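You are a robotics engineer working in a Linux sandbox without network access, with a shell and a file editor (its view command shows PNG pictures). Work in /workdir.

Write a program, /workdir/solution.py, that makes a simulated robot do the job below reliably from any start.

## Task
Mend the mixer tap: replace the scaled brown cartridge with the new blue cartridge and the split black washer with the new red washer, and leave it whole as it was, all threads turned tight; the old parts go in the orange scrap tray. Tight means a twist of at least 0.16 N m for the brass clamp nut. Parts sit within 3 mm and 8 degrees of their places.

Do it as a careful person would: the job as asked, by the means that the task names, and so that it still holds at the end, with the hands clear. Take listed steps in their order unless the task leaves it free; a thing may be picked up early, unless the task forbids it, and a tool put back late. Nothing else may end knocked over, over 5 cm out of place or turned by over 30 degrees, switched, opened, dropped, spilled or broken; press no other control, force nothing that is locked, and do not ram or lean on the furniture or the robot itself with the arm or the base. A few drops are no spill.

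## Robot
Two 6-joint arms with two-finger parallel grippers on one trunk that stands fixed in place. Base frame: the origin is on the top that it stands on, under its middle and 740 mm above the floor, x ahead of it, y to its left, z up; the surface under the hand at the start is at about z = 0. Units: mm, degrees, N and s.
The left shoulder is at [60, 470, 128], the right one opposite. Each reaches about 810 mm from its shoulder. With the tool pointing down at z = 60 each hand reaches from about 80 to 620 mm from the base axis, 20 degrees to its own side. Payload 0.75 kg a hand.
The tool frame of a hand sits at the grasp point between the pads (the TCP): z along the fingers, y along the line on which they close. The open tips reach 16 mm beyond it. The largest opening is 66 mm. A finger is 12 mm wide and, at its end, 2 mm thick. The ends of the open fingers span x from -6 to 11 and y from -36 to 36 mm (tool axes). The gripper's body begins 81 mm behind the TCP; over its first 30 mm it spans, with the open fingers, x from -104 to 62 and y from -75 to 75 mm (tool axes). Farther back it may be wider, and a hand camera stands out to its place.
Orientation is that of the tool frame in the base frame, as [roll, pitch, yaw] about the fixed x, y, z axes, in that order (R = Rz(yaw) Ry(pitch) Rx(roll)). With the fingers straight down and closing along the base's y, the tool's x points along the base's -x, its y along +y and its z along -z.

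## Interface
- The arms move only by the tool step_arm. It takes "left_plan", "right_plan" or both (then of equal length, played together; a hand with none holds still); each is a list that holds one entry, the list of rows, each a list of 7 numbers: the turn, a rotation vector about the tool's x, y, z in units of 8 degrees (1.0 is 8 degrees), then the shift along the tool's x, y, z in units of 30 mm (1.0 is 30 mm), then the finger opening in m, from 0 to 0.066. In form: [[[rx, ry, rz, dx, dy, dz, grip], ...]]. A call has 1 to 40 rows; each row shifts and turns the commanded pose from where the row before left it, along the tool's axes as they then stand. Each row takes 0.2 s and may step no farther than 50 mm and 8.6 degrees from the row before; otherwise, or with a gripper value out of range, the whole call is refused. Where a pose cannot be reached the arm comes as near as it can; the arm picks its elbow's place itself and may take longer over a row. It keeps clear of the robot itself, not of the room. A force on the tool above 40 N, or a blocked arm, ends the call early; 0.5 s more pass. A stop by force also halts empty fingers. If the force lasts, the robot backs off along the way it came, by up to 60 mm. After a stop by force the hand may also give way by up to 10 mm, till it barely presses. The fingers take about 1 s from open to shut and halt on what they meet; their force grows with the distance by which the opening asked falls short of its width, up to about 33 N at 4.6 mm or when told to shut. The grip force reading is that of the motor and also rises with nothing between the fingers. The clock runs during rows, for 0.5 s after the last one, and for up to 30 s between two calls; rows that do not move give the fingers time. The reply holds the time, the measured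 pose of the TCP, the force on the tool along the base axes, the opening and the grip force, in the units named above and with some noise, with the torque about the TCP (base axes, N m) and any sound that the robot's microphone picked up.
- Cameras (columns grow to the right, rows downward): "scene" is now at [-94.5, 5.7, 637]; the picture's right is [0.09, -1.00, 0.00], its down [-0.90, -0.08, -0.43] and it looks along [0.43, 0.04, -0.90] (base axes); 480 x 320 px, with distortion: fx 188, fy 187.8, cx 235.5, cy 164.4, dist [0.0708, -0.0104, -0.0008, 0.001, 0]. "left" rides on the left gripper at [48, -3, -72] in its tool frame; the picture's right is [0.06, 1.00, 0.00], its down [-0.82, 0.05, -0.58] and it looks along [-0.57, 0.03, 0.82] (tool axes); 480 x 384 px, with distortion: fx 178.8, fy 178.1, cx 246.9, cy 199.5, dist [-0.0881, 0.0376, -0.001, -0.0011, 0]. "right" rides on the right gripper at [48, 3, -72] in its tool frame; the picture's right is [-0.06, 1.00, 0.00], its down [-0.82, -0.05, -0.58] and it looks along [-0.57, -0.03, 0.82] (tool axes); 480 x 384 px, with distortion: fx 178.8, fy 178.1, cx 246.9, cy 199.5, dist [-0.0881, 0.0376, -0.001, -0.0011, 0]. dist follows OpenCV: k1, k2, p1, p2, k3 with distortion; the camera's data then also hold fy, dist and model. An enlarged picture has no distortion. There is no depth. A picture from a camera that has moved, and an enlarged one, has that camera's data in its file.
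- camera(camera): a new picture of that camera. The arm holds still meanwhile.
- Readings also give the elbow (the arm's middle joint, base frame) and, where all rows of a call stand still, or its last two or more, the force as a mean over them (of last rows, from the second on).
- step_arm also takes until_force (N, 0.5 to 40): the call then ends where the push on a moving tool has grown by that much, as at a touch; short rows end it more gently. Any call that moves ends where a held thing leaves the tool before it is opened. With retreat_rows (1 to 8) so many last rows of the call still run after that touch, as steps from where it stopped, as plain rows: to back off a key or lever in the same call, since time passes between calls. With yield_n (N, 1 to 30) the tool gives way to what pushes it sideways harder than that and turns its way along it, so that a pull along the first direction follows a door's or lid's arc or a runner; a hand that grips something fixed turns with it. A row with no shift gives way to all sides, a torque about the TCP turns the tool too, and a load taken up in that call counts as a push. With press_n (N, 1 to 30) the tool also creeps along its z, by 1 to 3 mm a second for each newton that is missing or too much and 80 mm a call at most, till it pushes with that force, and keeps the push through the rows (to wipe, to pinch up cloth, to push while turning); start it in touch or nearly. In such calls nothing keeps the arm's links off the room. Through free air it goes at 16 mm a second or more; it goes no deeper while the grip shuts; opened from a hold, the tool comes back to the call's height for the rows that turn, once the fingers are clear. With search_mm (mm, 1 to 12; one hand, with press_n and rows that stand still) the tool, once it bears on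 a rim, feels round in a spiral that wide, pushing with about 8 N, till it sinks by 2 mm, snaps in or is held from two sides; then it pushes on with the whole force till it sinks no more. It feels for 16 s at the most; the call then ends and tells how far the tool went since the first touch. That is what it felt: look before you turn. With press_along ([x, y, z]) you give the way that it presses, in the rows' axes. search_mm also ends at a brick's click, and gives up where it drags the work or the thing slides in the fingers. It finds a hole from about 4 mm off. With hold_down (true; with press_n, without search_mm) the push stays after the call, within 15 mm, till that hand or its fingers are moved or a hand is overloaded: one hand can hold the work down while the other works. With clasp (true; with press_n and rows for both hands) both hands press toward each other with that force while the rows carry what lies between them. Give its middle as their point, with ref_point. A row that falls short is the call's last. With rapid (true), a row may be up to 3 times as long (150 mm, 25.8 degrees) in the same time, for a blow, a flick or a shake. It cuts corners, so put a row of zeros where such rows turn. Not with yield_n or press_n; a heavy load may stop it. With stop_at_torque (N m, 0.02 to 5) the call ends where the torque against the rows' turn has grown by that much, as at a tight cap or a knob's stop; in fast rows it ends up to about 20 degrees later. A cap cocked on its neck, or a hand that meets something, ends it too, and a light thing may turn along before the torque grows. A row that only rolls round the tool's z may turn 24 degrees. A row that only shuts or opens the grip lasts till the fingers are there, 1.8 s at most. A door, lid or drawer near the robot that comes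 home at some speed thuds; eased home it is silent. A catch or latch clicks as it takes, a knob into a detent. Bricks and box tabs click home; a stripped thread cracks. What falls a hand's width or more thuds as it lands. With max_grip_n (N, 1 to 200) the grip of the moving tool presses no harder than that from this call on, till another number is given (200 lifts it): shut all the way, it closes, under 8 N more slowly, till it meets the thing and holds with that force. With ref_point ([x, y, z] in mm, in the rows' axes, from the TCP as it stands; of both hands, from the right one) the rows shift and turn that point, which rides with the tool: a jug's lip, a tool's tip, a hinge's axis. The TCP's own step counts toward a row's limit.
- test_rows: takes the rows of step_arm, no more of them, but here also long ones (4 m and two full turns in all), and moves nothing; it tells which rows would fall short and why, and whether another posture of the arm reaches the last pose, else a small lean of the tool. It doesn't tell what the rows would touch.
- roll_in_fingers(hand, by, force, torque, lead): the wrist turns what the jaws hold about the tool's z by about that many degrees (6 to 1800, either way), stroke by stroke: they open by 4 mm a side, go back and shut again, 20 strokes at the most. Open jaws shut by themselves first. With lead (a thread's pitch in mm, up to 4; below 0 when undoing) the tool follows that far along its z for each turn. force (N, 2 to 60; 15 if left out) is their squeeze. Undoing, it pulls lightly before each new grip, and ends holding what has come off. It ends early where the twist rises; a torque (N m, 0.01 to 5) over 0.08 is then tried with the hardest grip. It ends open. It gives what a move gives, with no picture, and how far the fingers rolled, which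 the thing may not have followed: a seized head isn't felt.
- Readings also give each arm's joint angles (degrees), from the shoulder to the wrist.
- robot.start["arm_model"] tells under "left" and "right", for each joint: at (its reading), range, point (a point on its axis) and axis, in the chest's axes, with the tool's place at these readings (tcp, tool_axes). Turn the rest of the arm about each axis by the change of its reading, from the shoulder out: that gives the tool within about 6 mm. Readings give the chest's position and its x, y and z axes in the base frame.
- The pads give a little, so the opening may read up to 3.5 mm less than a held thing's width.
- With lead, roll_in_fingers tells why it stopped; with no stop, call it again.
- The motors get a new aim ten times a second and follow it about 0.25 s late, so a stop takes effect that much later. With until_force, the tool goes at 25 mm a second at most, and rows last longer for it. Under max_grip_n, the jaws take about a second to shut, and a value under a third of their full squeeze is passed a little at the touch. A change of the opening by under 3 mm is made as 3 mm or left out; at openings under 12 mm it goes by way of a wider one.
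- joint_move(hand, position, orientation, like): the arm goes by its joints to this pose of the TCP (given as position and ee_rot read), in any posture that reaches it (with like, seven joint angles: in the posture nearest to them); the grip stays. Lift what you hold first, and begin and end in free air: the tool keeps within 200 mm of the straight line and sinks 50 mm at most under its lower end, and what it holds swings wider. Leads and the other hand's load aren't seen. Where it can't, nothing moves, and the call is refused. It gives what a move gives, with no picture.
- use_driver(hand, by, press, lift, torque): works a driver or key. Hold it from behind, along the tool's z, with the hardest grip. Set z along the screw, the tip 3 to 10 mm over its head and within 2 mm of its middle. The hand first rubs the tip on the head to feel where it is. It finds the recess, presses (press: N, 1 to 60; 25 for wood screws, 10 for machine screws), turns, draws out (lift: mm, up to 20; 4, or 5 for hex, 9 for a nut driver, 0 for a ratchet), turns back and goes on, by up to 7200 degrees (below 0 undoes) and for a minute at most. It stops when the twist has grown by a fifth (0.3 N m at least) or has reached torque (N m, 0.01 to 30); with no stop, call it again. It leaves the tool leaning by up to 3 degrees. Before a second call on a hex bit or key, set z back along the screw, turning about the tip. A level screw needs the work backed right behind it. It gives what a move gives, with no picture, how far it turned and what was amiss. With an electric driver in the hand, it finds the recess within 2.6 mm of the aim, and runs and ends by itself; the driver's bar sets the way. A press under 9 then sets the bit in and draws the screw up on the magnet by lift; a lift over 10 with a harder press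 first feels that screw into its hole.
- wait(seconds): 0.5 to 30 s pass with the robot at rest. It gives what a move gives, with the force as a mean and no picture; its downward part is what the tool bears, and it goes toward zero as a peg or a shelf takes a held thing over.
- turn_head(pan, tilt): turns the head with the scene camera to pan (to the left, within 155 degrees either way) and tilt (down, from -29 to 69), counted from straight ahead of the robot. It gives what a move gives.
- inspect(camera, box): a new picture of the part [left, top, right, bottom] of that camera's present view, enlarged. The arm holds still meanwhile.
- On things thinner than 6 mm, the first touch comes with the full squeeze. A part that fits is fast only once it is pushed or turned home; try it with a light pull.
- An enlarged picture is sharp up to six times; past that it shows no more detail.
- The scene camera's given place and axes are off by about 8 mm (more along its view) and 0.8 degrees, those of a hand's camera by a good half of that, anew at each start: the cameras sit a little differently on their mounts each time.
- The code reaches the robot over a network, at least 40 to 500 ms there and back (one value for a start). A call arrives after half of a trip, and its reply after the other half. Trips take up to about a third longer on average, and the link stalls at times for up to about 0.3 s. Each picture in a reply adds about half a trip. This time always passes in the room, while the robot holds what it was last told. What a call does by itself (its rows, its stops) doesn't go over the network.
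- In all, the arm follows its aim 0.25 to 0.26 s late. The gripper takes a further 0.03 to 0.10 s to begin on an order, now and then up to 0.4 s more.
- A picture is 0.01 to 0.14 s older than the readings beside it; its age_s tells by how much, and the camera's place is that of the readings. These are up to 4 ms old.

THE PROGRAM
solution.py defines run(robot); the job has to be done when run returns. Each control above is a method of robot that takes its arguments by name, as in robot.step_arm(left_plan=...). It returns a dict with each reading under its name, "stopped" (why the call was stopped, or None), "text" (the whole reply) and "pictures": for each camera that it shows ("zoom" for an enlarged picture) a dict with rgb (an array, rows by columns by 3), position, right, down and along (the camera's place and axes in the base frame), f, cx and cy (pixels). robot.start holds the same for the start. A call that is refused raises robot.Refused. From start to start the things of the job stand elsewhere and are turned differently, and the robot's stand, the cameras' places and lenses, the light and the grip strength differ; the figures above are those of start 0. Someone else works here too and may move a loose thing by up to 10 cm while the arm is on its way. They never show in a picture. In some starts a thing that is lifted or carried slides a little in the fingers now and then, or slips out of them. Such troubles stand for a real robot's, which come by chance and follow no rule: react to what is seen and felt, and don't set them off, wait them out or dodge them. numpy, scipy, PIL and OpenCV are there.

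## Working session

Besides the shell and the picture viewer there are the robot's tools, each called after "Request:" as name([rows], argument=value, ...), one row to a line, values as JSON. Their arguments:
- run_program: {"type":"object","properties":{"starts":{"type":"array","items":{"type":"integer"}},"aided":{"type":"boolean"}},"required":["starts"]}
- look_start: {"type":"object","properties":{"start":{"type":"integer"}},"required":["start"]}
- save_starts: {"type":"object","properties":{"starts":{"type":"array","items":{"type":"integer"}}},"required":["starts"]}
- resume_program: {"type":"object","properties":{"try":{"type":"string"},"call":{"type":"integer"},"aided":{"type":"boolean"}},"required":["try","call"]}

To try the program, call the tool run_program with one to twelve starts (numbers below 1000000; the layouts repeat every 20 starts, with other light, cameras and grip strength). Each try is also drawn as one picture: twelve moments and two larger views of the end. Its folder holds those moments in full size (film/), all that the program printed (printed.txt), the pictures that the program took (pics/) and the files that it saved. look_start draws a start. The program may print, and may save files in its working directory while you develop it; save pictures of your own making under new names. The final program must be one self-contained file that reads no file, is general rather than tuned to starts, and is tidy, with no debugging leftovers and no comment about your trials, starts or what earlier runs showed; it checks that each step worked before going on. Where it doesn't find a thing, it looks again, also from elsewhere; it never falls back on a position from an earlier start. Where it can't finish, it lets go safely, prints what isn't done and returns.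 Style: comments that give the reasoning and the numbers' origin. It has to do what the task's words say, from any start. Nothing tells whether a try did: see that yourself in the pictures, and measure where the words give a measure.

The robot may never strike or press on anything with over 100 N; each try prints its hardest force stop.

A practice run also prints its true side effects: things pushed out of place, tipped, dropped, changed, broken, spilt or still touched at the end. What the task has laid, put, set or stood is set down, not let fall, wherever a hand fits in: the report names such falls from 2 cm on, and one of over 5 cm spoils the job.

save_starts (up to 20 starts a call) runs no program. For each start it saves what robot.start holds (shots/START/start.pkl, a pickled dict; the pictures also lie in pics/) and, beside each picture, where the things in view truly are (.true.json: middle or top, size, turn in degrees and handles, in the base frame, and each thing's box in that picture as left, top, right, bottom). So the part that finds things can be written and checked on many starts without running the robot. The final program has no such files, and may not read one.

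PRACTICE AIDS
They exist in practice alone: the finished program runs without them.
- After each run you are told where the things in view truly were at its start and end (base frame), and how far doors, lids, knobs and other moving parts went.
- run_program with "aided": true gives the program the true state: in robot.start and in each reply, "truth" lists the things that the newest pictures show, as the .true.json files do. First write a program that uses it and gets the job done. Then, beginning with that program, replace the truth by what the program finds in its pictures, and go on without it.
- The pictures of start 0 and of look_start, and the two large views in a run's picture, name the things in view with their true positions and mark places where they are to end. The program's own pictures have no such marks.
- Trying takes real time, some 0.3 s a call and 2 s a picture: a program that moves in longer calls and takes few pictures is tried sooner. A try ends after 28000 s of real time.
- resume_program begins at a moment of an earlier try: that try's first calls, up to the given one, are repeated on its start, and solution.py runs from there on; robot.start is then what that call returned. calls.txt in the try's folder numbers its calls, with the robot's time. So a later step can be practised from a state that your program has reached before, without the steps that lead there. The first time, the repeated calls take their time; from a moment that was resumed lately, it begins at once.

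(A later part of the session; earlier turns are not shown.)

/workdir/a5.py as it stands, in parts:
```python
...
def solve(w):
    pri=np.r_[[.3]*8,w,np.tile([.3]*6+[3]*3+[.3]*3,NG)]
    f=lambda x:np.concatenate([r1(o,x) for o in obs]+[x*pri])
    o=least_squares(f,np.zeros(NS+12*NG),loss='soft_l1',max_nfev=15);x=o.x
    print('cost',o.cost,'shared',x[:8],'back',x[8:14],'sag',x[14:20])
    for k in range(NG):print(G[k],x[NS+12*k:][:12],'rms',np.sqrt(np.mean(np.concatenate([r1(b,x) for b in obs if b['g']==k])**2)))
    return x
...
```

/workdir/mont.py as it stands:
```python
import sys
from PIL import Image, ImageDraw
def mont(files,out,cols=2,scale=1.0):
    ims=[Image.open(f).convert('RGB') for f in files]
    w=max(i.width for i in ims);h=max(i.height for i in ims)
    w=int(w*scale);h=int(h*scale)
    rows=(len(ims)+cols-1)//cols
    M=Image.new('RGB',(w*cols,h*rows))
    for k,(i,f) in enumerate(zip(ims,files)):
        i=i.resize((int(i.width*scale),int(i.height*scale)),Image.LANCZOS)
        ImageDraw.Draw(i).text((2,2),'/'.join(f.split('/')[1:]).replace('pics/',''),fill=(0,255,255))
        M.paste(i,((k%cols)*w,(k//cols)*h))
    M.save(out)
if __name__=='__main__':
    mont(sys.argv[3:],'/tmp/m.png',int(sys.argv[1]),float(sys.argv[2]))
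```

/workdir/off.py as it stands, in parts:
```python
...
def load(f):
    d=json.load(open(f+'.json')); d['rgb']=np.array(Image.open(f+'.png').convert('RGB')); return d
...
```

View /tmp/m.png

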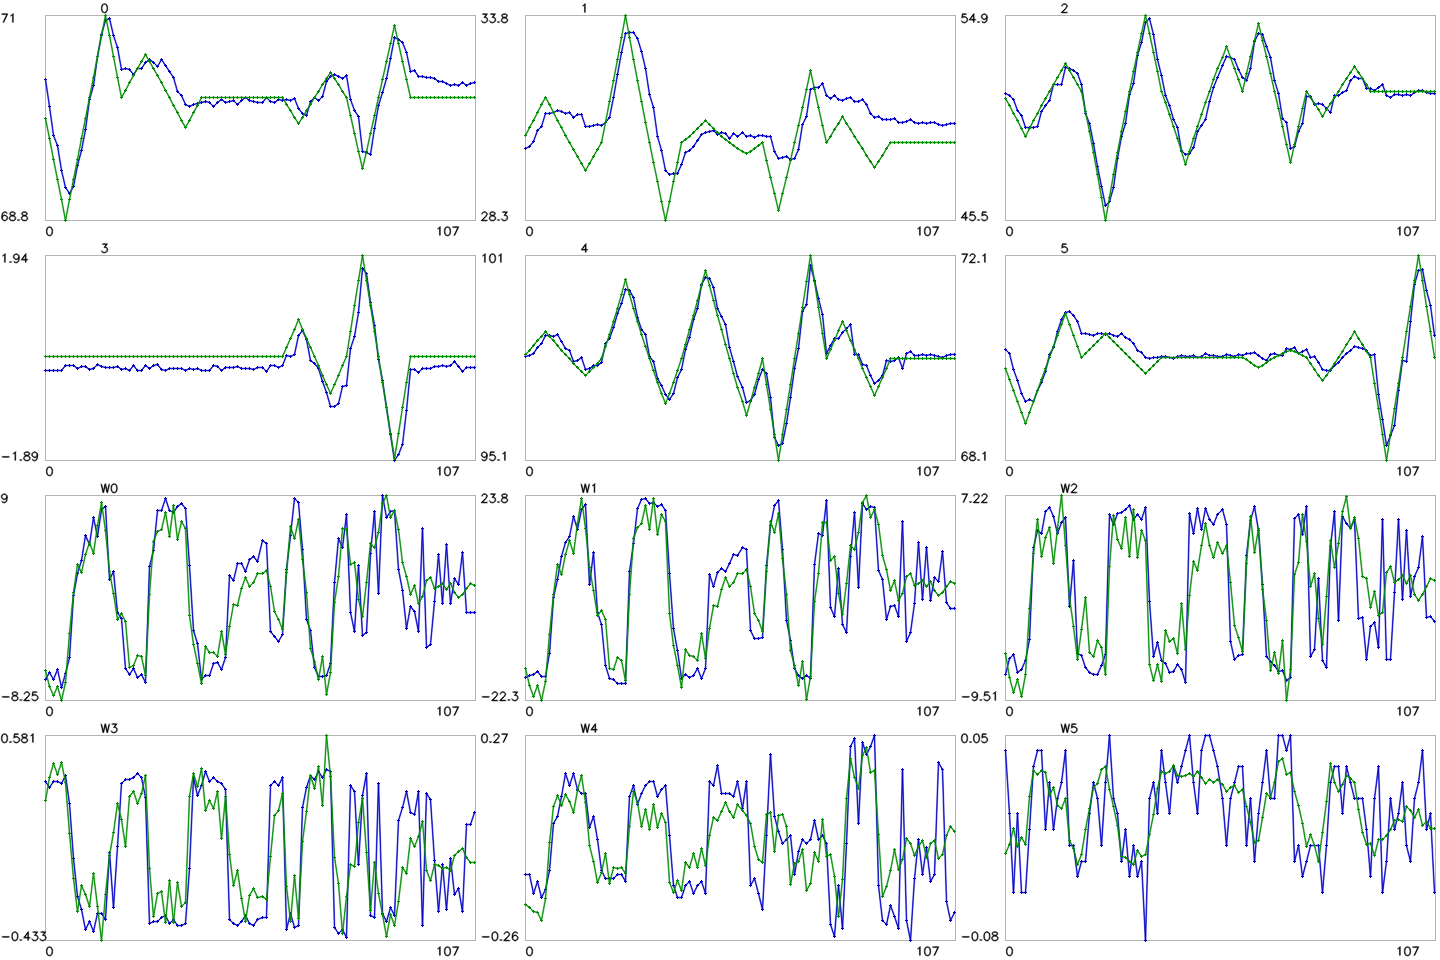

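```bash
cd /workdir; cat > lib1.py <<'EOF'
import numpy as np, cv2, pickle, time
from scipy.spatial.transform import Rotation as Rot
np.set_printoptions(precision=1,suppress=True,linewidth=250,floatmode='fixed')
LOG=open('log.txt','w')
def log(*a): print(*a,file=LOG,flush=True)
DOWN=np.diag([-1.,1,-1])
def Rz(d): return Rot.from_euler('z',d,degrees=True).as_matrix()
def Ry(d): return Rot.from_euler('y',d,degrees=True).as_matrix()
def Rx(d): return Rot.from_euler('x',d,degrees=True).as_matrix()
def rv(v): return Rot.from_rotvec(v,degrees=True).as_matrix()
def vr(R): return Rot.from_matrix(R).as_rotvec(degrees=True)
IDX=[0,1,3,4,5,6]
class Kin:
    def __init__(s,start,side):
        m=start['arm_model'][side]; c=np.array(start['chest position'])
        s.q0=np.array(m['at'])[IDX]; s.pt=np.array(m['point'])[IDX]+c; s.ax=np.array(m['axis'])[IDX]
        s.ax/=np.linalg.norm(s.ax,axis=1)[:,None]
        s.p0=np.array(m['tcp'])+c; s.R0=Rot.from_matrix(np.array(m['tool_axes']).T).as_matrix()
    def fk(s,q):
        R=np.eye(3);t=np.zeros(3);A=[];P=[]
        Ri=rv(s.ax*(q-s.q0)[:,None])
        for i in range(6):
            A.append(R@s.ax[i]);P.append(R@s.pt[i]+t)
            t=t+R@(s.pt[i]-Ri[i]@s.pt[i]);R=R@Ri[i]
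        p=R@s.p0+t;A=np.array(A);P=np.array(P)
        return p,R@s.R0,np.r_[np.radians(np.cross(A,p-P)).T,A.T]
    def ik(s,p,R,q):
        q=q.copy()
        for i in range(30):
            pp,RR,J=s.fk(q);e=np.r_[p-pp,vr(R@RR.T)]
            if np.abs(e).max()<1e-3:break
            d=np.linalg.solve(J,e);q+=d*min(1,15/np.abs(d).max())
        return q
BAND=np.array([.22,.87,.5,.25,.35,.3])
class Arm:
    def __init__(s,robot,side,st0=None):
        st0=st0 or robot.start
        s.robot=robot; s.side=side; s.K=Kin(st0,side); s.take(robot.start); s.grip=s.opening/1000
        s.cp=s.p.copy(); s.cR=s.R.copy()
        s.cam0=d=st0['pictures'][side];p=np.array(st0[side+'_position']);R=Rot.from_euler('xyz',st0[side+'_ee_rot'],degrees=True).as_matrix()
        s.mR=R.T@camR(d);s.mp=R.T@(d['position']-p)
    def take(s,r):
        s.r=r
        s.p=np.array(r[s.side+'_position'],float)
        s.R=Rot.from_euler('xyz',r[s.side+'_ee_rot'],degrees=True).as_matrix()
        s.F=np.array(r.get(s.side+'_mean force',r[s.side+'_force'])); s.M=np.array(r[s.side+'_moment']); s.opening=r[s.side+'_opening']
        s.gf=r[s.side+'_gripper_force']; s.q=s.K.ik(s.p,s.R,np.array(r[s.side+'_joint angles'])[IDX])
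        return r
    def show(s,tag='',keys=None):
        log(f"[{s.r['time_s']:.1f}] {tag} {s.side[0]} p{s.p} r{vr(s.R@DOWN)} err{s.p-s.cp} F{s.F} M{s.M*100} op{s.opening} gf{s.gf}",s.r['stopped'] or '',*extra(s.r))
        if keys: truth(s.r,keys)
    def rows(s,p,R,step=30.,astep=8.,n=None):
        v=vr(s.cR.T@R)
        n=n or max(1,int(np.ceil(max(np.linalg.norm(p-s.cp)/step,np.linalg.norm(v)/astep))))
        out=[];Rk=s.cR.copy();d=(p-s.cp)/n;dR=rv(v/n)
        for k in range(n):
            out.append([*(v/n/8),*(Rk.T@d/30),s.grip]);Rk=Rk@dR
        return [[float(v) for v in r] for r in out]
    def send(s,rows,**kw):
        return s.take(s.robot.step_arm(**{s.side+'_plan':[rows]},**kw))
    def go(s,p=None,R=None,grip=None,step=30.,hold=0,**kw):
        p=s.cp if p is None else np.array(p,float); R=s.cR if R is None else R
        if grip is not None: s.grip=grip/1000
        rows=s.rows(p,R,step)+[[0,0,0,0,0,0,s.grip]]*hold
        while rows:
            r=s.send(rows[:40],**kw); rows=rows[40:]
            if r['stopped']: break
        s.cp=p.copy(); s.cR=R.copy()
        return r
    def jmove(s,p,R):
        s.take(s.robot.joint_move(hand=s.side,position=[float(v) for v in p],orientation=[float(v) for v in Rot.from_matrix(R).as_euler('xyz',degrees=True)]))
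        s.cp=np.array(p,float);s.cR=R.copy()
    def settle(s,p,R,tol=.5,n=8,step=30.):
        p=np.array(p,float);qt=s.K.ik(p,R,s.q)
        for k in range(n):
            if np.abs(s.p-p).max()<tol and np.abs(vr(R@s.R.T)).max()<.35:break
            e=qt-s.q;qc=s.K.ik(s.cp,s.cR,s.q);l=qc-s.q;sg=np.sign(e)
            lag=sg*np.clip(sg*l,.7*BAND,2*BAND) if k else sg*.7*BAND
            qc=np.where(np.abs(e)>[.03,.03,.04,.1,.1,.15],qt+lag,qc)
            s.go(*s.K.fk(qc)[:2],step=step)
        log('  settle',k,s.p-p,vr(s.R@R.T))
    def zoom(s,pts,margin=12):
        uv=proj(s.cam0,np.array(pts,float),s.R@s.mR,s.p+s.R@s.mp)
        lo=np.clip(uv.min(0)-margin,0,[440,344]);hi=np.clip(uv.max(0)+margin,40,[480,384])
        return s.robot.inspect(camera=s.side,box=[int(lo[0]),int(lo[1]),int(hi[0]),int(hi[1])])['pictures']['zoom']
def extra(r):
    return [l for l in r['text'].split('\n') if not l.startswith(('left_','right_','chest','head','time_s','left joints','right joints'))]
def truth(r,keys=None):
    for t in r.get('truth') or []:
        if 'centre' in t and (keys is None or any(k in t['name'] for k in keys)): log('   T',t['name'],t['centre'],t['size'],'yaw',t['yaw'],'tilt',t['tilt'],t['foot_top_z'],{k:v for k,v in t.items() if k not in('name','centre','size','yaw','tilt','foot_top_z')} or '')
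def camR(d): return np.array([d['right'],d['down'],d['along']],float).T
def proj(d,P,R=None,p=None):
    R=camR(d) if R is None else R; p=np.array(d['position']) if p is None else p
    X=(np.atleast_2d(P)-p)@R; x=X[:,0]/X[:,2];y=X[:,1]/X[:,2]
    if 'dist' in d:
        k1,k2,p1,p2,k3=d['dist'];r2=x*x+y*y;s=1+k1*r2+k2*r2*r2
        x,y=x*s+2*p1*x*y+p2*(r2+2*x*x),y*s+p1*(r2+2*y*y)+2*p2*x*y
    return np.c_[d['cx']+d['f']*x,d['cy']+d.get('fy',d['f'])*y]
def cyl(c,r,z0,z1): return [[c[0]+a,c[1]+b,z] for a in(-r,r) for b in(-r,r) for z in(z0,z1)]
EOF
cat > body.py <<'EOF'
def run(robot):
    R=Arm(robot,'right');L=Arm(robot,'left')
    tap=np.array([230,0,0.]);off=np.array([-4,4,6.]);RD=rv([-1.6,-.8,-2.5])@DOWN
    L.jmove([230,250,250],DOWN);R.jmove([230,-100,220],DOWN)
    L.go([230,200,180],Rx(-50)@Rz(-90)@DOWN);L.go([230,140,115]);L.show()
    def look(z0=60,z1=180):
        r=robot.inspect(camera='right',box=[150,60,340,215])
        L.zoom(cyl(tap,25,z0,z1),2)
        truth(robot.inspect(camera='scene',box=[215,120,290,190]),['handle','shroud','nut','scaled','split'])
    R.settle(tap+[0,0,190]-off,RD);R.show();look(0,160)
    R.settle(tap+[0,0,151]-off,RD);R.show();look()
    R.go(grip=0,hold=6);R.show();look()
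    for i in range(14):
        R.go(R.cp+[0,0,3],hold=2);R.show('pull',['handle'])
    look()
EOF
cat lib1.py body.py > solution.py
```

```text
(no output)
```

Request:
run_program(starts=[0], aided=true)

```text
start 0: the program ran to its end; ended at 41 s after 44 calls; force stops 0; side effects: mixer lever is still touched; picture: runs/007_start0/film.png
truly, at the start (base frame, mm): new blue cartridge middle [202.0, -143.0, 41.0], turned 46.0 degrees; new red washer middle [108.0, -177.0, 4.0], turned 168.0 degrees; chrome shroud middle [230.0, 0.0, 108.0], turned -90.0 degrees; mixer handle middle [199.0, 0.0, 145.0], turned -90.0 degrees; scrap tray top [151.0, 247.0, 4.0], turned -124.0 degrees; leaflet middle [530.0, -131.0, 133.0], turned -79.0 degrees; orange scrap tray middle [151.0, 247.0, 13.0], turned -124.0 degrees
truly, at the end (base frame, mm): new blue cartridge middle [202.0, -143.0, 41.0], turned 46.0 degrees; new red washer middle [108.0, -177.0, 4.0], turned 168.0 degrees; chrome shroud middle [230.0, 0.0, 108.0], turned -90.0 degrees; mixer handle middle [200.0, -2.0, 191.0], turned -90.0 degrees; scaled brown cartridge middle [229.0, -1.0, 107.0], turned -90.0 degrees; scrap tray top [151.0, 247.0, 4.0], turned -124.0 degrees; orange scrap tray middle [151.0, 247.0, 13.0], turned -124.0 degrees; leaflet middle [530.0, -131.0, 133.0], turned -79.0 degrees
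```

```bash
cd /workdir; cat runs/007_start0/log.txt; python3 mont.py 3 1 $(ls runs/007_start0/pics/*zoom.png | sed -n '1,3p;7,12p')
```

```text
[7.3]  l p[226.4 141.9 110.5] r[-38.7 -38.2 -84.2] err[-3.6  1.9 -4.5] F[-2.6  3.2  3.0] M[  3.0  13.0 -25.0] op66.0 gf0.1 
  settle 7 [-0.2 -1.3 -9.3] [-0.9  0.4  0.1]
[14.8]  r p[233.8  -5.3 174.7] r[-2.5 -0.4 -2.4] err[  2.1  -0.7 -17.0] F[ 6.6 19.6  5.2] M[-40.0   3.0   3.0] op66.0 gf0.0 
   T chrome shroud [230.0, 0.0, 108.0] [51.0, 51.0, 44.0] yaw -90.0 tilt 0 [86.0, 131.0] 
   T mixer handle [199.0, 0.0, 145.0] [44.0, 105.0, 21.0] yaw -90.0 tilt 0 [135.0, 156.0] 
  settle 5 [0.3 0.4 0.4] [ 0.1 -0.1  0.1]
[19.7]  r p[234.3  -3.6 145.4] r[-1.5 -0.9 -2.4] err[ -1.7   0.6 -18.5] F[ 4.2 14.0 -1.2] M[25.0 -6.0  0.0] op66.0 gf0.0 
   T chrome shroud [230.0, 0.0, 108.0] [51.0, 51.0, 44.0] yaw -90.0 tilt 0 [86.0, 131.0] 
   T mixer handle [199.0, 0.0, 145.0] [44.0, 105.0, 21.0] yaw -90.0 tilt 0 [135.0, 156.0] 
[22.6]  r p[234.8  -3.2 145.9] r[-1.3 -1.1 -3.0] err[ -1.2   1.0 -18.0] F[ 1.0  4.5 -3.4] M[ 15.0 -27.0  -1.0] op42.8 gf33.2 
   T chrome shroud [230.0, 0.0, 108.0] [51.0, 51.0, 44.0] yaw -90.0 tilt 0 [86.0, 131.0] 
   T mixer handle [199.0, 0.0, 145.0] [44.0, 105.0, 21.0] yaw -90.0 tilt 0 [135.0, 156.0] 
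[24.4] pull r p[234.2  -4.5 150.3] r[-1.6 -0.9 -2.9] err[ -1.8  -0.3 -16.6] F[-0.7 -1.0 -5.2] M[-22.0  16.0  -4.0] op42.8 gf32.7  heard: pop
   T mixer handle [199.0, -1.0, 150.0] [44.0, 105.0, 21.0] yaw -90.0 tilt 0 [139.0, 161.0] 
[25.6] pull r p[234.3  -4.5 150.5] r[-1.6 -0.9 -2.9] err[ -1.7  -0.3 -19.4] F[ 2.8  8.4 -3.2] M[15.0 -1.0 -2.0] op42.8 gf33.1 
   T mixer handle [199.0, -1.0, 150.0] [44.0, 105.0, 21.0] yaw -90.0 tilt 0 [139.0, 161.0] 
[26.8] pull r p[234.3  -4.9 152.8] r[-1.6 -0.9 -2.9] err[ -1.7  -0.7 -20.1] F[ 0.0  1.3 -7.4] M[ 38.0 -11.0  -3.0] op42.8 gf33.5 
   T mixer handle [199.0, -2.0, 152.0] [44.0, 105.0, 21.0] yaw -90.0 tilt 0 [141.0, 163.0] 
[28.1] pull r p[234.3  -4.6 157.6] r[-1.6 -0.9 -3.0] err[ -1.7  -0.4 -18.3] F[-0.9 -2.2 -6.5] M[38.0 -8.0  0.0] op42.8 gf33.0 
   T mixer handle [199.0, -1.0, 157.0] [44.0, 105.0, 21.0] yaw -90.0 tilt 0 [146.0, 168.0] 
[29.3] pull r p[234.3  -4.8 160.3] r[-1.7 -0.9 -3.0] err[ -1.7  -0.6 -18.6] F[-0.9 -0.9 -6.1] M[37.0 -4.0  3.0] op42.8 gf33.4 
   T mixer handle [199.0, -2.0, 160.0] [44.0, 105.0, 21.0] yaw -90.0 tilt 0 [149.0, 170.0] 
[30.5] pull r p[234.2  -4.6 163.9] r[-1.6 -0.9 -3.0] err[ -1.8  -0.4 -18.0] F[-0.9 -2.7 -6.7] M[40.0 -4.0 -2.0] op42.8 gf32.9 
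   T mixer handle [199.0, -2.0, 163.0] [44.0, 105.0, 21.0] yaw -90.0 tilt 0 [153.0, 174.0] 
[31.7] pull r p[234.1  -4.9 166.3] r[-1.7 -0.9 -2.9] err[ -1.9  -0.7 -18.6] F[-0.8 -1.5 -6.6] M[37.0 -6.0  0.0] op42.8 gf32.9 
   T mixer handle [199.0, -2.0, 166.0] [44.0, 105.0, 21.0] yaw -90.0 tilt 0 [155.0, 176.0] 
[33.0] pull r p[234.2  -5.3 168.6] r[-1.7 -0.9 -3.0] err[ -1.8  -1.1 -19.3] F[-1.0 -1.6 -6.5] M[35.0 -9.0 -1.0] op42.8 gf33.2 
   T mixer handle [199.0, -2.0, 168.0] [44.0, 105.0, 21.0] yaw -90.0 tilt 0 [157.0, 179.0] 
[34.2] pull r p[234.4  -4.7 174.1] r[-1.5 -1.0 -3.0] err[ -1.6  -0.5 -16.8] F[-1.8 -4.0 -6.7] M[39.0 -7.0  1.0] op42.8 gf32.4 
   T mixer handle [199.0, -2.0, 173.0] [44.0, 105.0, 21.0] yaw -90.0 tilt 0 [163.0, 184.0] 
[35.4] pull r p[234.4  -5.2 176.7] r[-1.5 -1.0 -3.0] err[ -1.6  -1.0 -17.2] F[-1.3 -4.0 -6.8] M[36.0 -7.0  1.0] op42.8 gf33.7 
   T mixer handle [199.0, -2.0, 176.0] [44.0, 105.0, 21.0] yaw -90.0 tilt 0 [165.0, 187.0] 
[36.6] pull r p[234.7  -4.4 183.2] r[-1.2 -1.1 -3.0] err[ -1.3  -0.2 -13.7] F[-2.9 -8.1 -6.6] M[37.0 -8.0  1.0] op42.8 gf33.0 
   T mixer handle [200.0, -2.0, 183.0] [44.0, 105.0, 21.0] yaw -90.0 tilt 0 [172.0, 193.0] 
[37.8] pull r p[234.8  -4.8 185.5] r[-1.2 -1.1 -3.0] err[ -1.2  -0.6 -14.4] F[-2.5 -6.4 -5.8] M[ 38.0 -12.0   0.0] op42.8 gf33.1 
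   T mixer handle [200.0, -2.0, 185.0] [44.0, 105.0, 21.0] yaw -90.0 tilt 0 [174.0, 195.0] 
[39.1] pull r p[234.6  -4.8 189.8] r[-1.1 -1.1 -3.0] err[ -1.4  -0.6 -13.1] F[-3.6 -8.5 -6.7] M[40.0 -4.0 -3.0] op42.8 gf32.9 
   T mixer handle [200.0, -2.0, 189.0] [44.0, 105.0, 21.0] yaw -90.0 tilt 0 [178.0, 200.0] 
[40.3] pull r p[234.8  -5.0 191.9] r[-1.1 -1.1 -3.0] err[ -1.2  -0.8 -14.0] F[-3.8 -9.6 -6.4] M[41.0 -8.0 -1.0] op42.8 gf33.6 
   T mixer handle [200.0, -2.0, 191.0] [44.0, 105.0, 21.0] yaw -90.0 tilt 0 [181.0, 202.0] 
   T chrome shroud [230.0, 0.0, 108.0] [51.0, 51.0, 44.0] yaw -90.0 tilt 0 [86.0, 131.0] 
   T mixer handle [200.0, -2.0, 191.0] [44.0, 105.0, 21.0] yaw -90.0 tilt 0 [181.0, 202.0] 
   T scaled brown cartridge [229.0, -1.0, 107.0] [30.0, 33.0, 82.0] yaw -90.0 tilt 1 [66.0, 148.0] 
```

View /tmp/m.png

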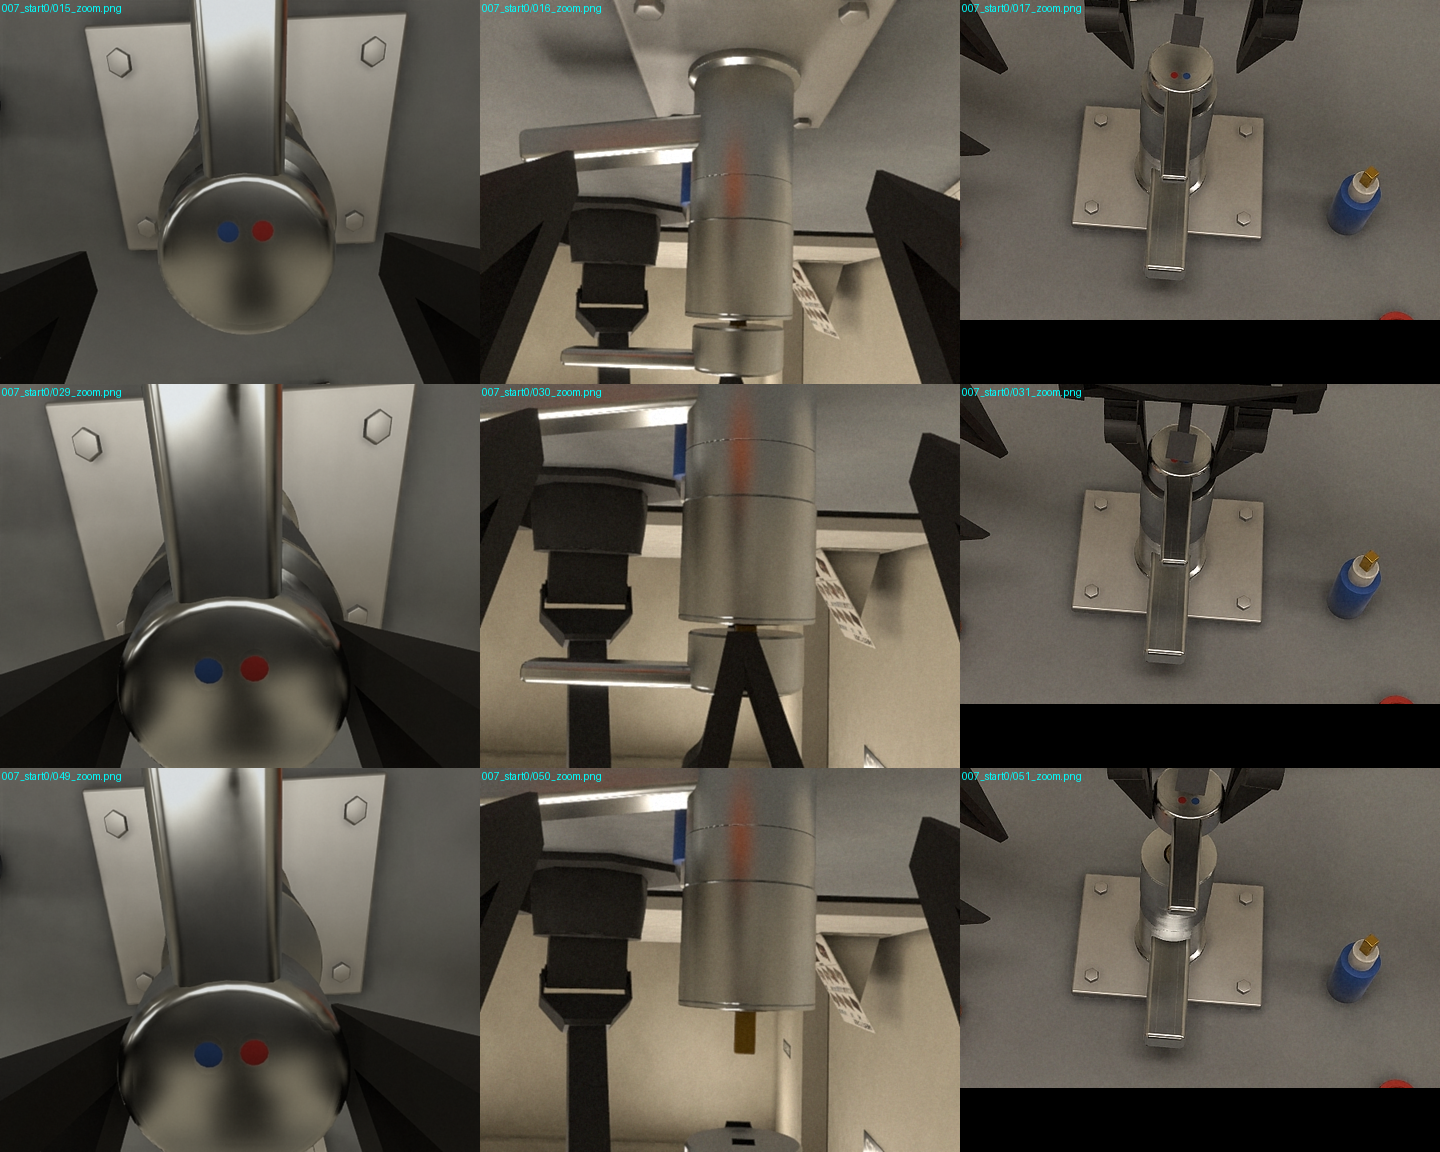

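```bash
cd /workdir; python3 - <<'EOF'
s=open('lib1.py').read()
a=s.index("    def settle(");b=s.index("    def zoom(")
s=s[:a]+'''    def move(s,p,R,step=30.,gain=.8,free=True,**kw):
        p=np.array(p,float);q0=s.q.copy();qt=s.K.ik(p,R,q0);e=qt-q0
        qc=s.K.ik(s.cp,s.cR,q0);l=qc-q0
        v=np.linalg.solve(s.K.fk(qt)[2],np.r_[p-s.p,vr(R@s.R.T)]);sg=np.sign(v)
        lag=sg*np.maximum(sg*l,gain*BAND)
        qc=np.where(np.maximum(np.abs(e),np.abs(v))>[.03,.03,.04,.1,.1,.15],qt+lag,qc)
        r=s.go(*s.K.fk(qc)[:2],step=step,**kw)
        if free:
            l=np.clip(qc-s.q,-BAND,BAND);m=s.q-q0
            l=np.where((np.abs(m)>.4*BAND)&(m*v>0),sg*BAND,l)
            s.cp,s.cR=s.K.fk(s.q+l)[:2]
        return r
    def settle(s,p,R,tol=.5,n=8,step=30.):
        p=np.array(p,float);h=[]
        for k in range(n):
            if np.abs(s.p-p).max()<tol and np.abs(vr(R@s.R.T)).max()<.35:break
            s.move(p,R,step);h.append(str(s.p-p))
        log('  settle',*h,vr(s.R@R.T))
'''+s[b:]
s=s.replace("s.cp=np.array(p,float);s.cR=R.copy()\n    def move","s.cp=s.p.copy();s.cR=s.R.copy()\n    def move")
open('lib1.py','w').write(s)
EOF
cat > body.py <<'EOF'
def run(robot):
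    R=Arm(robot,'right');L=Arm(robot,'left')
    tap=np.array([230,0,0.]);off=np.array([-4,4,5.]);RD=rv([-1.6,-.8,-2.5])@DOWN
    L.jmove([230,250,250],DOWN);R.jmove([230,-100,220],DOWN)
    L.go([230,200,180],Rx(-50)@Rz(-90)@DOWN);L.go([230,140,115]);L.show()
    def look(z0=60,z1=180):
        r=robot.inspect(camera='right',box=[150,60,340,215])
        L.zoom(cyl(tap,25,z0,z1),2)
        truth(robot.inspect(camera='scene',box=[215,120,290,190]),['handle','shroud','nut','scaled','split'])
    def to(p,**k): R.settle(np.array(p,float)-off,RD,**k)
    def down(xy,z,keys):
        to([*xy,z+12],tol=1)
        for i in range(9):
            R.go(R.cp+[0,0,-2.5],hold=2);R.show('down',keys)
        R.go(grip=66,hold=2);R.show('open',keys)
        R.move(R.p+[0,0,80],RD)
    to(tap+[0,0,190],tol=2);to(tap+[0,0,151])
    R.go(grip=0,hold=2);R.go(R.cp+[0,0,45],step=5);R.show('pulled',['handle'])
    to([340,-200,195],tol=3)
    down([340,-200],17,['handle'])
    to([340,-200,195],tol=5)
    to(tap+[0,0,180],tol=1);look()
    to(tap+[0,0,122]);look()
    R.go(grip=0,hold=2);R.show('grip',['shroud'])
    for i in range(10):
        R.go(R.cp+[0,0,3],hold=2);R.show('pull',['shroud'])
    look()
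EOF
cat lib1.py body.py > solution.py
```

```text
(no output)
```

Request:
run_program(starts=[0], aided=true)

```text
start 0: the program ran to its end; ended at 67 s after 61 calls; force stops 0; side effects: mixer shroud is still touched; picture: runs/008_start0/film.png
truly, at the start (base frame, mm): new blue cartridge middle [202.0, -143.0, 41.0], turned 46.0 degrees; new red washer middle [108.0, -177.0, 4.0], turned 168.0 degrees; chrome shroud middle [230.0, 0.0, 108.0], turned -90.0 degrees; mixer handle middle [199.0, 0.0, 145.0], turned -90.0 degrees; scrap tray top [151.0, 247.0, 4.0], turned -124.0 degrees; leaflet middle [530.0, -131.0, 133.0], turned -79.0 degrees; orange scrap tray middle [151.0, 247.0, 13.0], turned -124.0 degrees
truly, at the end (base frame, mm): new blue cartridge middle [202.0, -143.0, 41.0], turned 46.0 degrees; new red washer middle [108.0, -177.0, 4.0], turned 168.0 degrees; brass clamp nut middle [230.0, 0.0, 108.0], turned -90.0 degrees; chrome shroud middle [230.0, -1.0, 134.0], turned -90.0 degrees; mixer handle middle [315.0, -197.0, 11.0], turned -89.0 degrees; scaled brown cartridge middle [229.0, 0.0, 107.0], turned -90.0 degrees; scrap tray top [151.0, 247.0, 4.0], turned -124.0 degrees; orange scrap tray middle [151.0, 247.0, 13.0], turned -124.0 degrees; leaflet middle [530.0, -131.0, 133.0], turned -79.0 degrees
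```

```bash
cd /workdir; d=$(ls -d runs/*|tail -1); cat $d/log.txt | sed 's/\[[0-9., ]*\] yaw/yaw/'; python3 mont.py 3 1 $(ls $d/pics/*zoom.png); tail -1 $d/calls.txt
```

```text
[7.3]  l p[226.7 140.7 117.7] r[-39.2 -39.7 -83.8] err[-3.3  0.7  2.7] F[-1.2  3.9  3.5] M[  4.0  10.0 -25.0] op66.0 gf0.0 
  settle [-3.7 -0.5  5.3] [ 3.4  0.4 -0.1] [-0.7 -0.9 -2.7] [-0.7  0.6  1.3] [0.2 0.0 0.1]
  settle [-0.4 -0.8 -3.1] [ 0.4 -0.2 -0.4] [-0.2  0.1 -0.1]
[17.1] pulled r p[234.7  -3.2 201.4] r[-0.5 -1.1 -2.7] err[0.1 0.8 0.7] F[ -5.3 -12.1  -6.3] M[ 36.0 -12.0  -1.0] op42.8 gf32.8  heard: pop
   T mixer handle [200.0, -1.0, 200.0] yaw -90.0 tilt 1 [189.0, 211.0] 
  settle [ 2.9 -3.4 -1.6] [-1.4  2.6 -0.5] [-0.5  0.5 -0.4] [-0.2  0.0 -0.2]
  settle [ 1.2  0.3 -1.3] [-3.1  0.5 -1.1] [ 0.2 -0.7 -0.3] [-0.2 -0.2  0.1]
[25.7] down r p[ 345.0 -204.1   24.2] r[-1.6 -1.2 -2.4] err[-0.7  2.2 -1.0] F[ 1.8  2.1 -3.3] M[-22.0  31.0 -11.0] op42.8 gf32.9 
   T mixer handle [312.0, -200.0, 20.0] yaw -90.0 tilt 1 [8.0, 32.0] 
[26.9] down r p[ 346.3 -202.9   24.2] r[-1.2 -1.5 -2.4] err[0.6 3.4 1.5] F[ 3.1  3.3 -1.1] M[-20.0  32.0  -6.0] op42.8 gf33.0 
   T mixer handle [313.0, -199.0, 20.0] yaw -90.0 tilt 2 [8.0, 32.0] 
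[28.1] down r p[ 346.7 -202.6   23.2] r[-0.9 -1.7 -1.9] err[1.0 3.7 3.0] F[4.2 3.9 0.3] M[-32.0  18.0   3.0] op42.8 gf33.1 
   T mixer handle [313.0, -199.0, 18.0] yaw -90.0 tilt 2 [6.0, 31.0] 
[29.4] down r p[ 347.3 -202.1   23.0] r[-0.7 -1.9 -1.9] err[1.6 4.2 5.3] F[1.2 1.5 1.7] M[-33.0  18.0   7.0] op42.8 gf33.0 
   T mixer handle [314.0, -199.0, 18.0] yaw -90.0 tilt 2 [5.0, 31.0] 
[30.6] down r p[ 348.1 -201.2   22.4] r[-0.4 -2.2 -1.9] err[2.4 5.1 7.2] F[0.8 1.1 3.5] M[-33.0  23.0   8.0] op42.8 gf32.7 
   T mixer handle [315.0, -198.0, 17.0] yaw -90.0 tilt 3 [4.0, 31.0] 
[31.8] down r p[ 348.2 -201.1   21.0] r[-0.4 -2.2 -1.9] err[2.5 5.2 8.3] F[0.7 1.0 4.0] M[-28.0  19.0   1.0] op42.8 gf33.4 
   T mixer handle [315.0, -198.0, 16.0] yaw -90.0 tilt 3 [3.0, 29.0] 
[33.0] down r p[ 348.2 -201.3   18.0] r[-0.4 -2.2 -1.8] err[2.5 5.0 7.8] F[0.4 1.2 4.2] M[-32.0  20.0   4.0] op42.8 gf33.1 
   T mixer handle [315.0, -198.0, 13.0] yaw -90.0 tilt 3 [0.0, 26.0] 
[34.3] down r p[ 348.2 -201.3   15.9] r[-0.3 -2.2 -1.8] err[2.5 5.0 8.2] F[0.5 0.9 5.5] M[-37.0  25.0   0.0] op42.8 gf32.7 
   T mixer handle [315.0, -198.0, 11.0] yaw -90.0 tilt 3 [-2.0, 24.0] 
[35.6] down r p[ 348.2 -201.3   15.9] r[-0.3 -2.2 -1.9] err[ 2.5  5.0 10.7] F[-0.6  0.1 13.2] M[-59.0  45.0  -1.0] op42.8 gf33.4 
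   T mixer handle [315.0, -198.0, 11.0] yaw -90.0 tilt 3 [-2.0, 24.0] 
[37.3] open r p[ 347.2 -192.5   16.8] r[ 0.9 -3.0 -1.6] err[ 1.5 13.8 11.6] F[0.8 4.5 9.0] M[-21.0  10.0  -1.0] op65.0 gf0.2 
   T mixer handle [315.0, -197.0, 11.0] yaw -89.0 tilt 0 [0.0, 21.0] 
  settle [ 0.4 -1.7 -1.1] [ 0.1 -0.1  0.2]
  settle [ 0.5  1.5 -4.4] [ 2.2  0.7 -2.5] [0.1 0.4 0.6] [ 0.3  0.1 -0.2]
   T chrome shroud [230.0, 0.0, 108.0] yaw -90.0 tilt 0 [86.0, 131.0] 
   T mixer handle [315.0, -197.0, 11.0] yaw -89.0 tilt 0 [0.0, 21.0] 
   T scaled brown cartridge [229.0, 0.0, 107.0] yaw -90.0 tilt 0 [66.0, 148.0] 
  settle [-1.3 -1.7  3.0] [ 1.9  0.7 -0.4] [-0.9 -0.2 -2.7] [-0.5  0.4  1.1] [ 0.6  0.0 -0.2] [-0.3  0.3  1.7] [-1.2  0.7  0.0] [0.5 0.4 0.0] [-0.1 -0.2  0.6]
   T chrome shroud [230.0, 0.0, 108.0] yaw -90.0 tilt 0 [86.0, 131.0] 
   T mixer handle [315.0, -197.0, 11.0] yaw -89.0 tilt 0 [0.0, 21.0] 
   T scaled brown cartridge [229.0, 0.0, 107.0] yaw -90.0 tilt 0 [66.0, 148.0] 
[53.6] grip r p[234.9  -3.6 116.3] r[-1.5 -1.1 -2.2] err[-2.0  1.6 -5.6] F[ 4.7 14.4  0.6] M[-73.0 -14.0  -7.0] op50.1 gf33.5 
   T chrome shroud [230.0, 0.0, 108.0] yaw -90.0 tilt 0 [86.0, 131.0] 
[54.8] pull r p[234.9  -3.6 116.3] r[-1.5 -1.1 -2.2] err[-2.0  1.6 -8.6] F[ 3.9 15.1 -2.3] M[-77.0 -20.0  -3.0] op50.1 gf32.7 
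   T chrome shroud [230.0, 0.0, 108.0] yaw -90.0 tilt 0 [86.0, 131.0] 
[56.0] pull r p[235.1  -4.4 116.6] r[-1.6 -0.9 -2.1] err[ -1.8   0.8 -11.3] F[ 2.7  7.9 -4.4] M[ 40.0 -12.0   0.0] op50.1 gf32.8  heard: pop
   T chrome shroud [230.0, -1.0, 109.0] yaw -90.0 tilt 0 [86.0, 131.0] 
[57.3] pull r p[234.8  -4.6 120.0] r[-1.4 -1.0 -2.1] err[ -2.1   0.6 -10.9] F[ 2.4  5.8 -8.9] M[25.0 -1.0 -1.0] op50.1 gf32.9 
   T chrome shroud [230.0, -1.0, 112.0] yaw -90.0 tilt 0 [90.0, 135.0] 
[58.5] pull r p[234.9  -4.3 122.9] r[-1.5 -1.0 -2.1] err[ -2.0   0.9 -11.0] F[  2.2   6.8 -10.2] M[ 33.0 -11.0  -3.0] op50.1 gf33.3 
   T chrome shroud [230.0, -1.0, 115.0] yaw -90.0 tilt 0 [93.0, 137.0] 
[59.7] pull r p[235.0  -4.1 125.6] r[-1.5 -1.0 -2.1] err[ -1.9   1.1 -11.3] F[ 2.3  6.5 -9.6] M[ 45.0 -15.0  -2.0] op50.1 gf33.0 
   T chrome shroud [230.0, -1.0, 118.0] yaw -90.0 tilt 0 [95.0, 140.0] 
[61.1] pull r p[235.0  -4.3 128.7] r[-1.5 -1.0 -2.1] err[ -1.9   0.9 -11.2] F[ 2.1  6.6 -9.9] M[ 46.0 -14.0  -2.0] op50.1 gf32.8 
   T chrome shroud [230.0, -1.0, 121.0] yaw -90.0 tilt 0 [98.0, 143.0] 
[62.3] pull r p[234.9  -4.3 132.0] r[-1.6 -1.0 -2.1] err[ -2.0   0.9 -10.9] F[ 1.9  6.4 -8.8] M[ 41.0 -19.0  -3.0] op50.1 gf32.6 
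   T chrome shroud [230.0, -1.0, 124.0] yaw -90.0 tilt 0 [102.0, 147.0] 
[63.5] pull r p[234.9  -4.1 135.6] r[-1.6 -1.0 -2.2] err[ -2.0   1.1 -10.3] F[ 2.0  5.9 -8.8] M[ 45.0 -17.0   1.0] op50.1 gf32.7 
   T chrome shroud [230.0, -1.0, 128.0] yaw -90.0 tilt 0 [105.0, 150.0] 
[64.7] pull r p[234.8  -4.2 138.7] r[-1.6 -1.0 -2.2] err[ -2.1   1.0 -10.2] F[ 2.1  5.0 -8.8] M[ 42.0 -16.0  -5.0] op50.1 gf33.3 
   T chrome shroud [230.0, -1.0, 131.0] yaw -90.0 tilt 0 [109.0, 153.0] 
[66.0] pull r p[235.0  -4.4 141.4] r[-1.6 -1.0 -2.2] err[ -1.9   0.8 -10.5] F[ 1.4  5.0 -8.7] M[ 41.0 -14.0   1.0] op50.1 gf32.4 
   T chrome shroud [230.0, -1.0, 134.0] yaw -90.0 tilt 0 [111.0, 156.0] 
   T brass clamp nut [230.0, 0.0, 108.0] yaw -90.0 tilt 0 [89.0, 127.0] 
   T chrome shroud [230.0, -1.0, 134.0] yaw -90.0 tilt 0 [111.0, 156.0] 
   T mixer handle [315.0, -197.0, 11.0] yaw -89.0 tilt 0 [0.0, 21.0] 
61 66.5 s inspect
```

View /tmp/m.png

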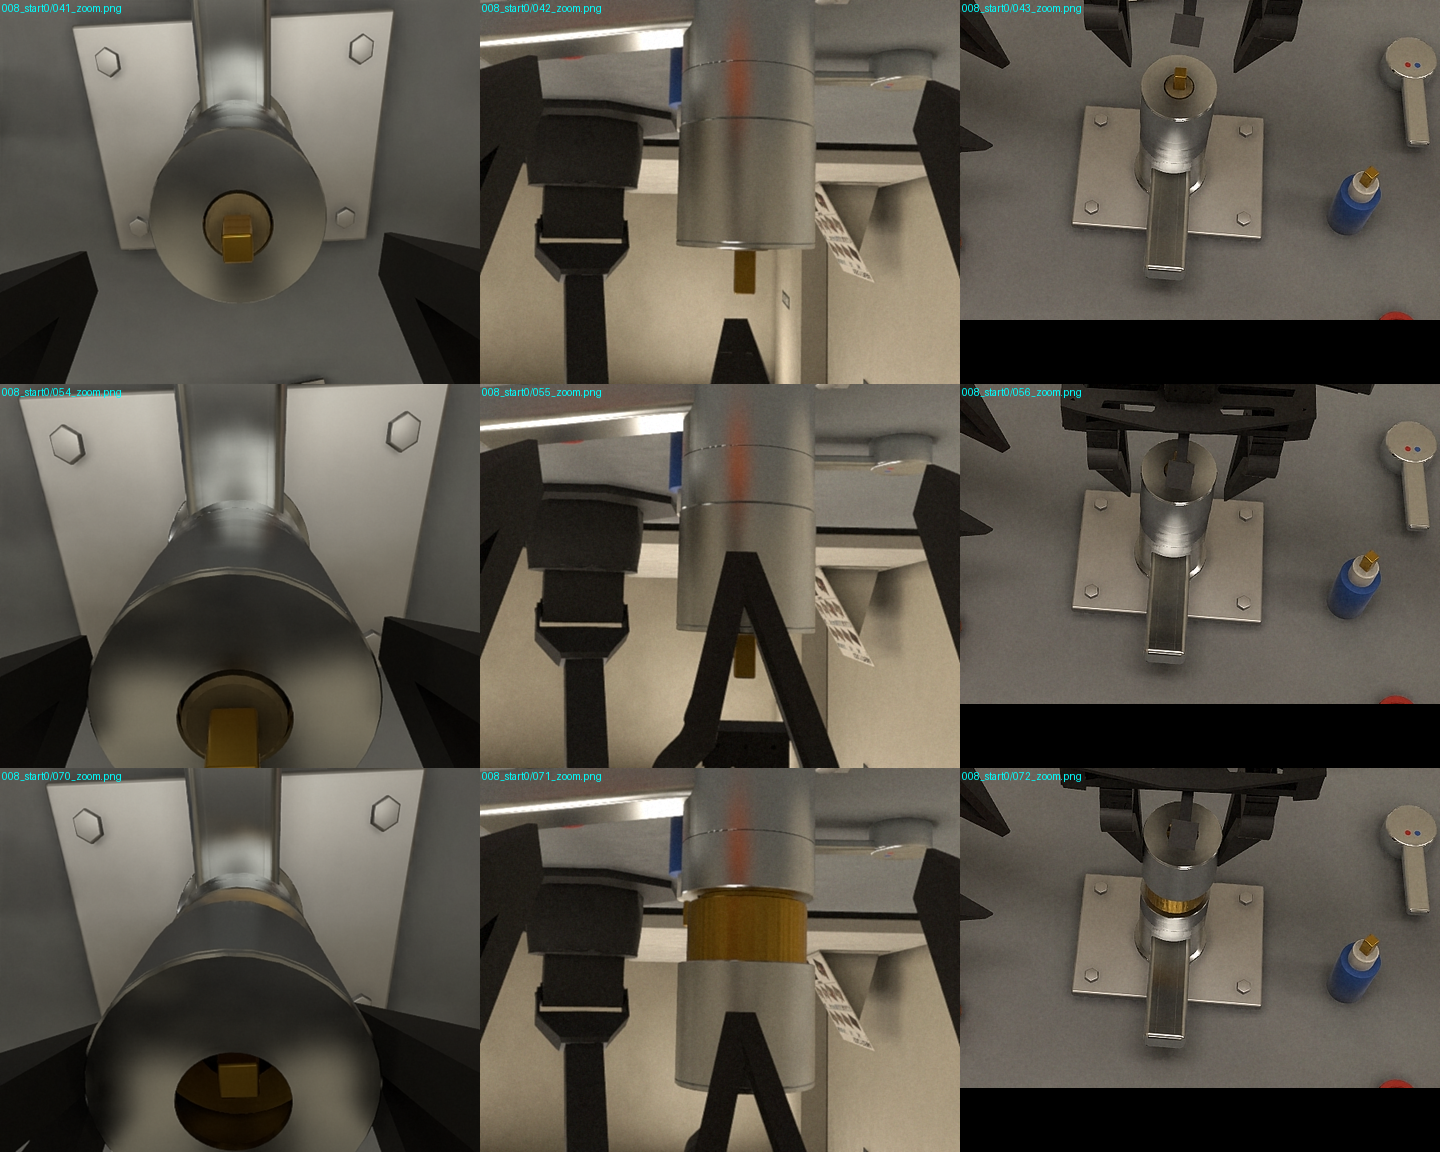

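```bash
cd /workdir; cat > body.py <<'EOF'
def run(robot):
    st0=pickle.load(open('/workdir/shots/0/start.pkl','rb'))
    r=robot.wait(seconds=.5);robot.start=r
    R=Arm(robot,'right',st0);L=Arm(robot,'left',st0);R.grip=0
    tap=np.array([230,0,0.]);off=np.array([-4.5,4,5.]);RD=rv([-1.6,-.8,-2.5])@DOWN
    def look(z0=60,z1=180):
        r=robot.inspect(camera='right',box=[150,60,340,215])
        L.zoom(cyl(tap,25,z0,z1),2)
        truth(robot.inspect(camera='scene',box=[215,120,290,190]),['nut','scaled','split'])
    def to(p,**k): R.settle(np.array(p,float)-off,RD,**k)
    def down(xy,z,keys):
        to([*xy,z+12],tol=1)
        R.move(R.p+[0,0,-4],RD)
        R.go(R.cp+[0,0,-20],step=2,until_force=4);R.show('down',keys)
        R.cp,R.cR=R.p.copy(),R.R.copy()
        R.go(hold=2);R.show('hold',keys)
        R.go(grip=66,hold=2);R.show('open',keys)
        R.move(R.p+[0,0,80],RD)
    R.go(R.cp+[0,0,55],step=5);R.show('up',['shroud'])
    to([300,-290,195],tol=3)
    down([300,-290],36,['shroud'])
    to([300,-290,195],tol=5)
    to(tap+[0,0,180],tol=1);look()
    to(tap+[0,0,117]);look()
    for k in range(3):
        r=R.take(robot.roll_in_fingers(hand='right',by=-180,force=40,lead=-1.5));R.show('roll',['nut'])
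    look()
EOF
cat lib1.py body.py > solution.py
```

```text
(no output)
```

Request:
resume_program(try="runs/008_start0", call=58, aided=true)

```text
start 0: the program ran to its end; ended at 246 s after 44 calls; force stops 0; side effects: none; picture: runs/009_start0/film.png
truly, at the start (base frame, mm): new blue cartridge middle [202.0, -143.0, 41.0], turned 46.0 degrees; new red washer middle [108.0, -177.0, 4.0], turned 168.0 degrees; chrome shroud middle [230.0, 0.0, 108.0], turned -90.0 degrees; mixer handle middle [199.0, 0.0, 145.0], turned -90.0 degrees; scrap tray top [151.0, 247.0, 4.0], turned -124.0 degrees; leaflet middle [530.0, -131.0, 133.0], turned -79.0 degrees; orange scrap tray middle [151.0, 247.0, 13.0], turned -124.0 degrees
truly, at the end (base frame, mm): new blue cartridge middle [202.0, -143.0, 41.0], turned 46.0 degrees; new red washer middle [108.0, -177.0, 4.0], turned 168.0 degrees; brass clamp nut middle [230.0, 0.0, 109.0], turned 134.0 degrees; chrome shroud middle [301.0, -290.0, 22.0], turned -90.0 degrees; mixer handle middle [315.0, -197.0, 11.0], turned -89.0 degrees; scaled brown cartridge middle [229.0, 0.0, 107.0], turned -90.0 degrees; split black washer middle [230.0, 0.0, 120.0], turned -90.0 degrees; scrap tray top [151.0, 247.0, 4.0], turned -124.0 degrees; orange scrap tray middle [151.0, 247.0, 13.0], turned -124.0 degrees; leaflet middle [530.0, -131.0, 133.0], turned -79.0 degrees
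```

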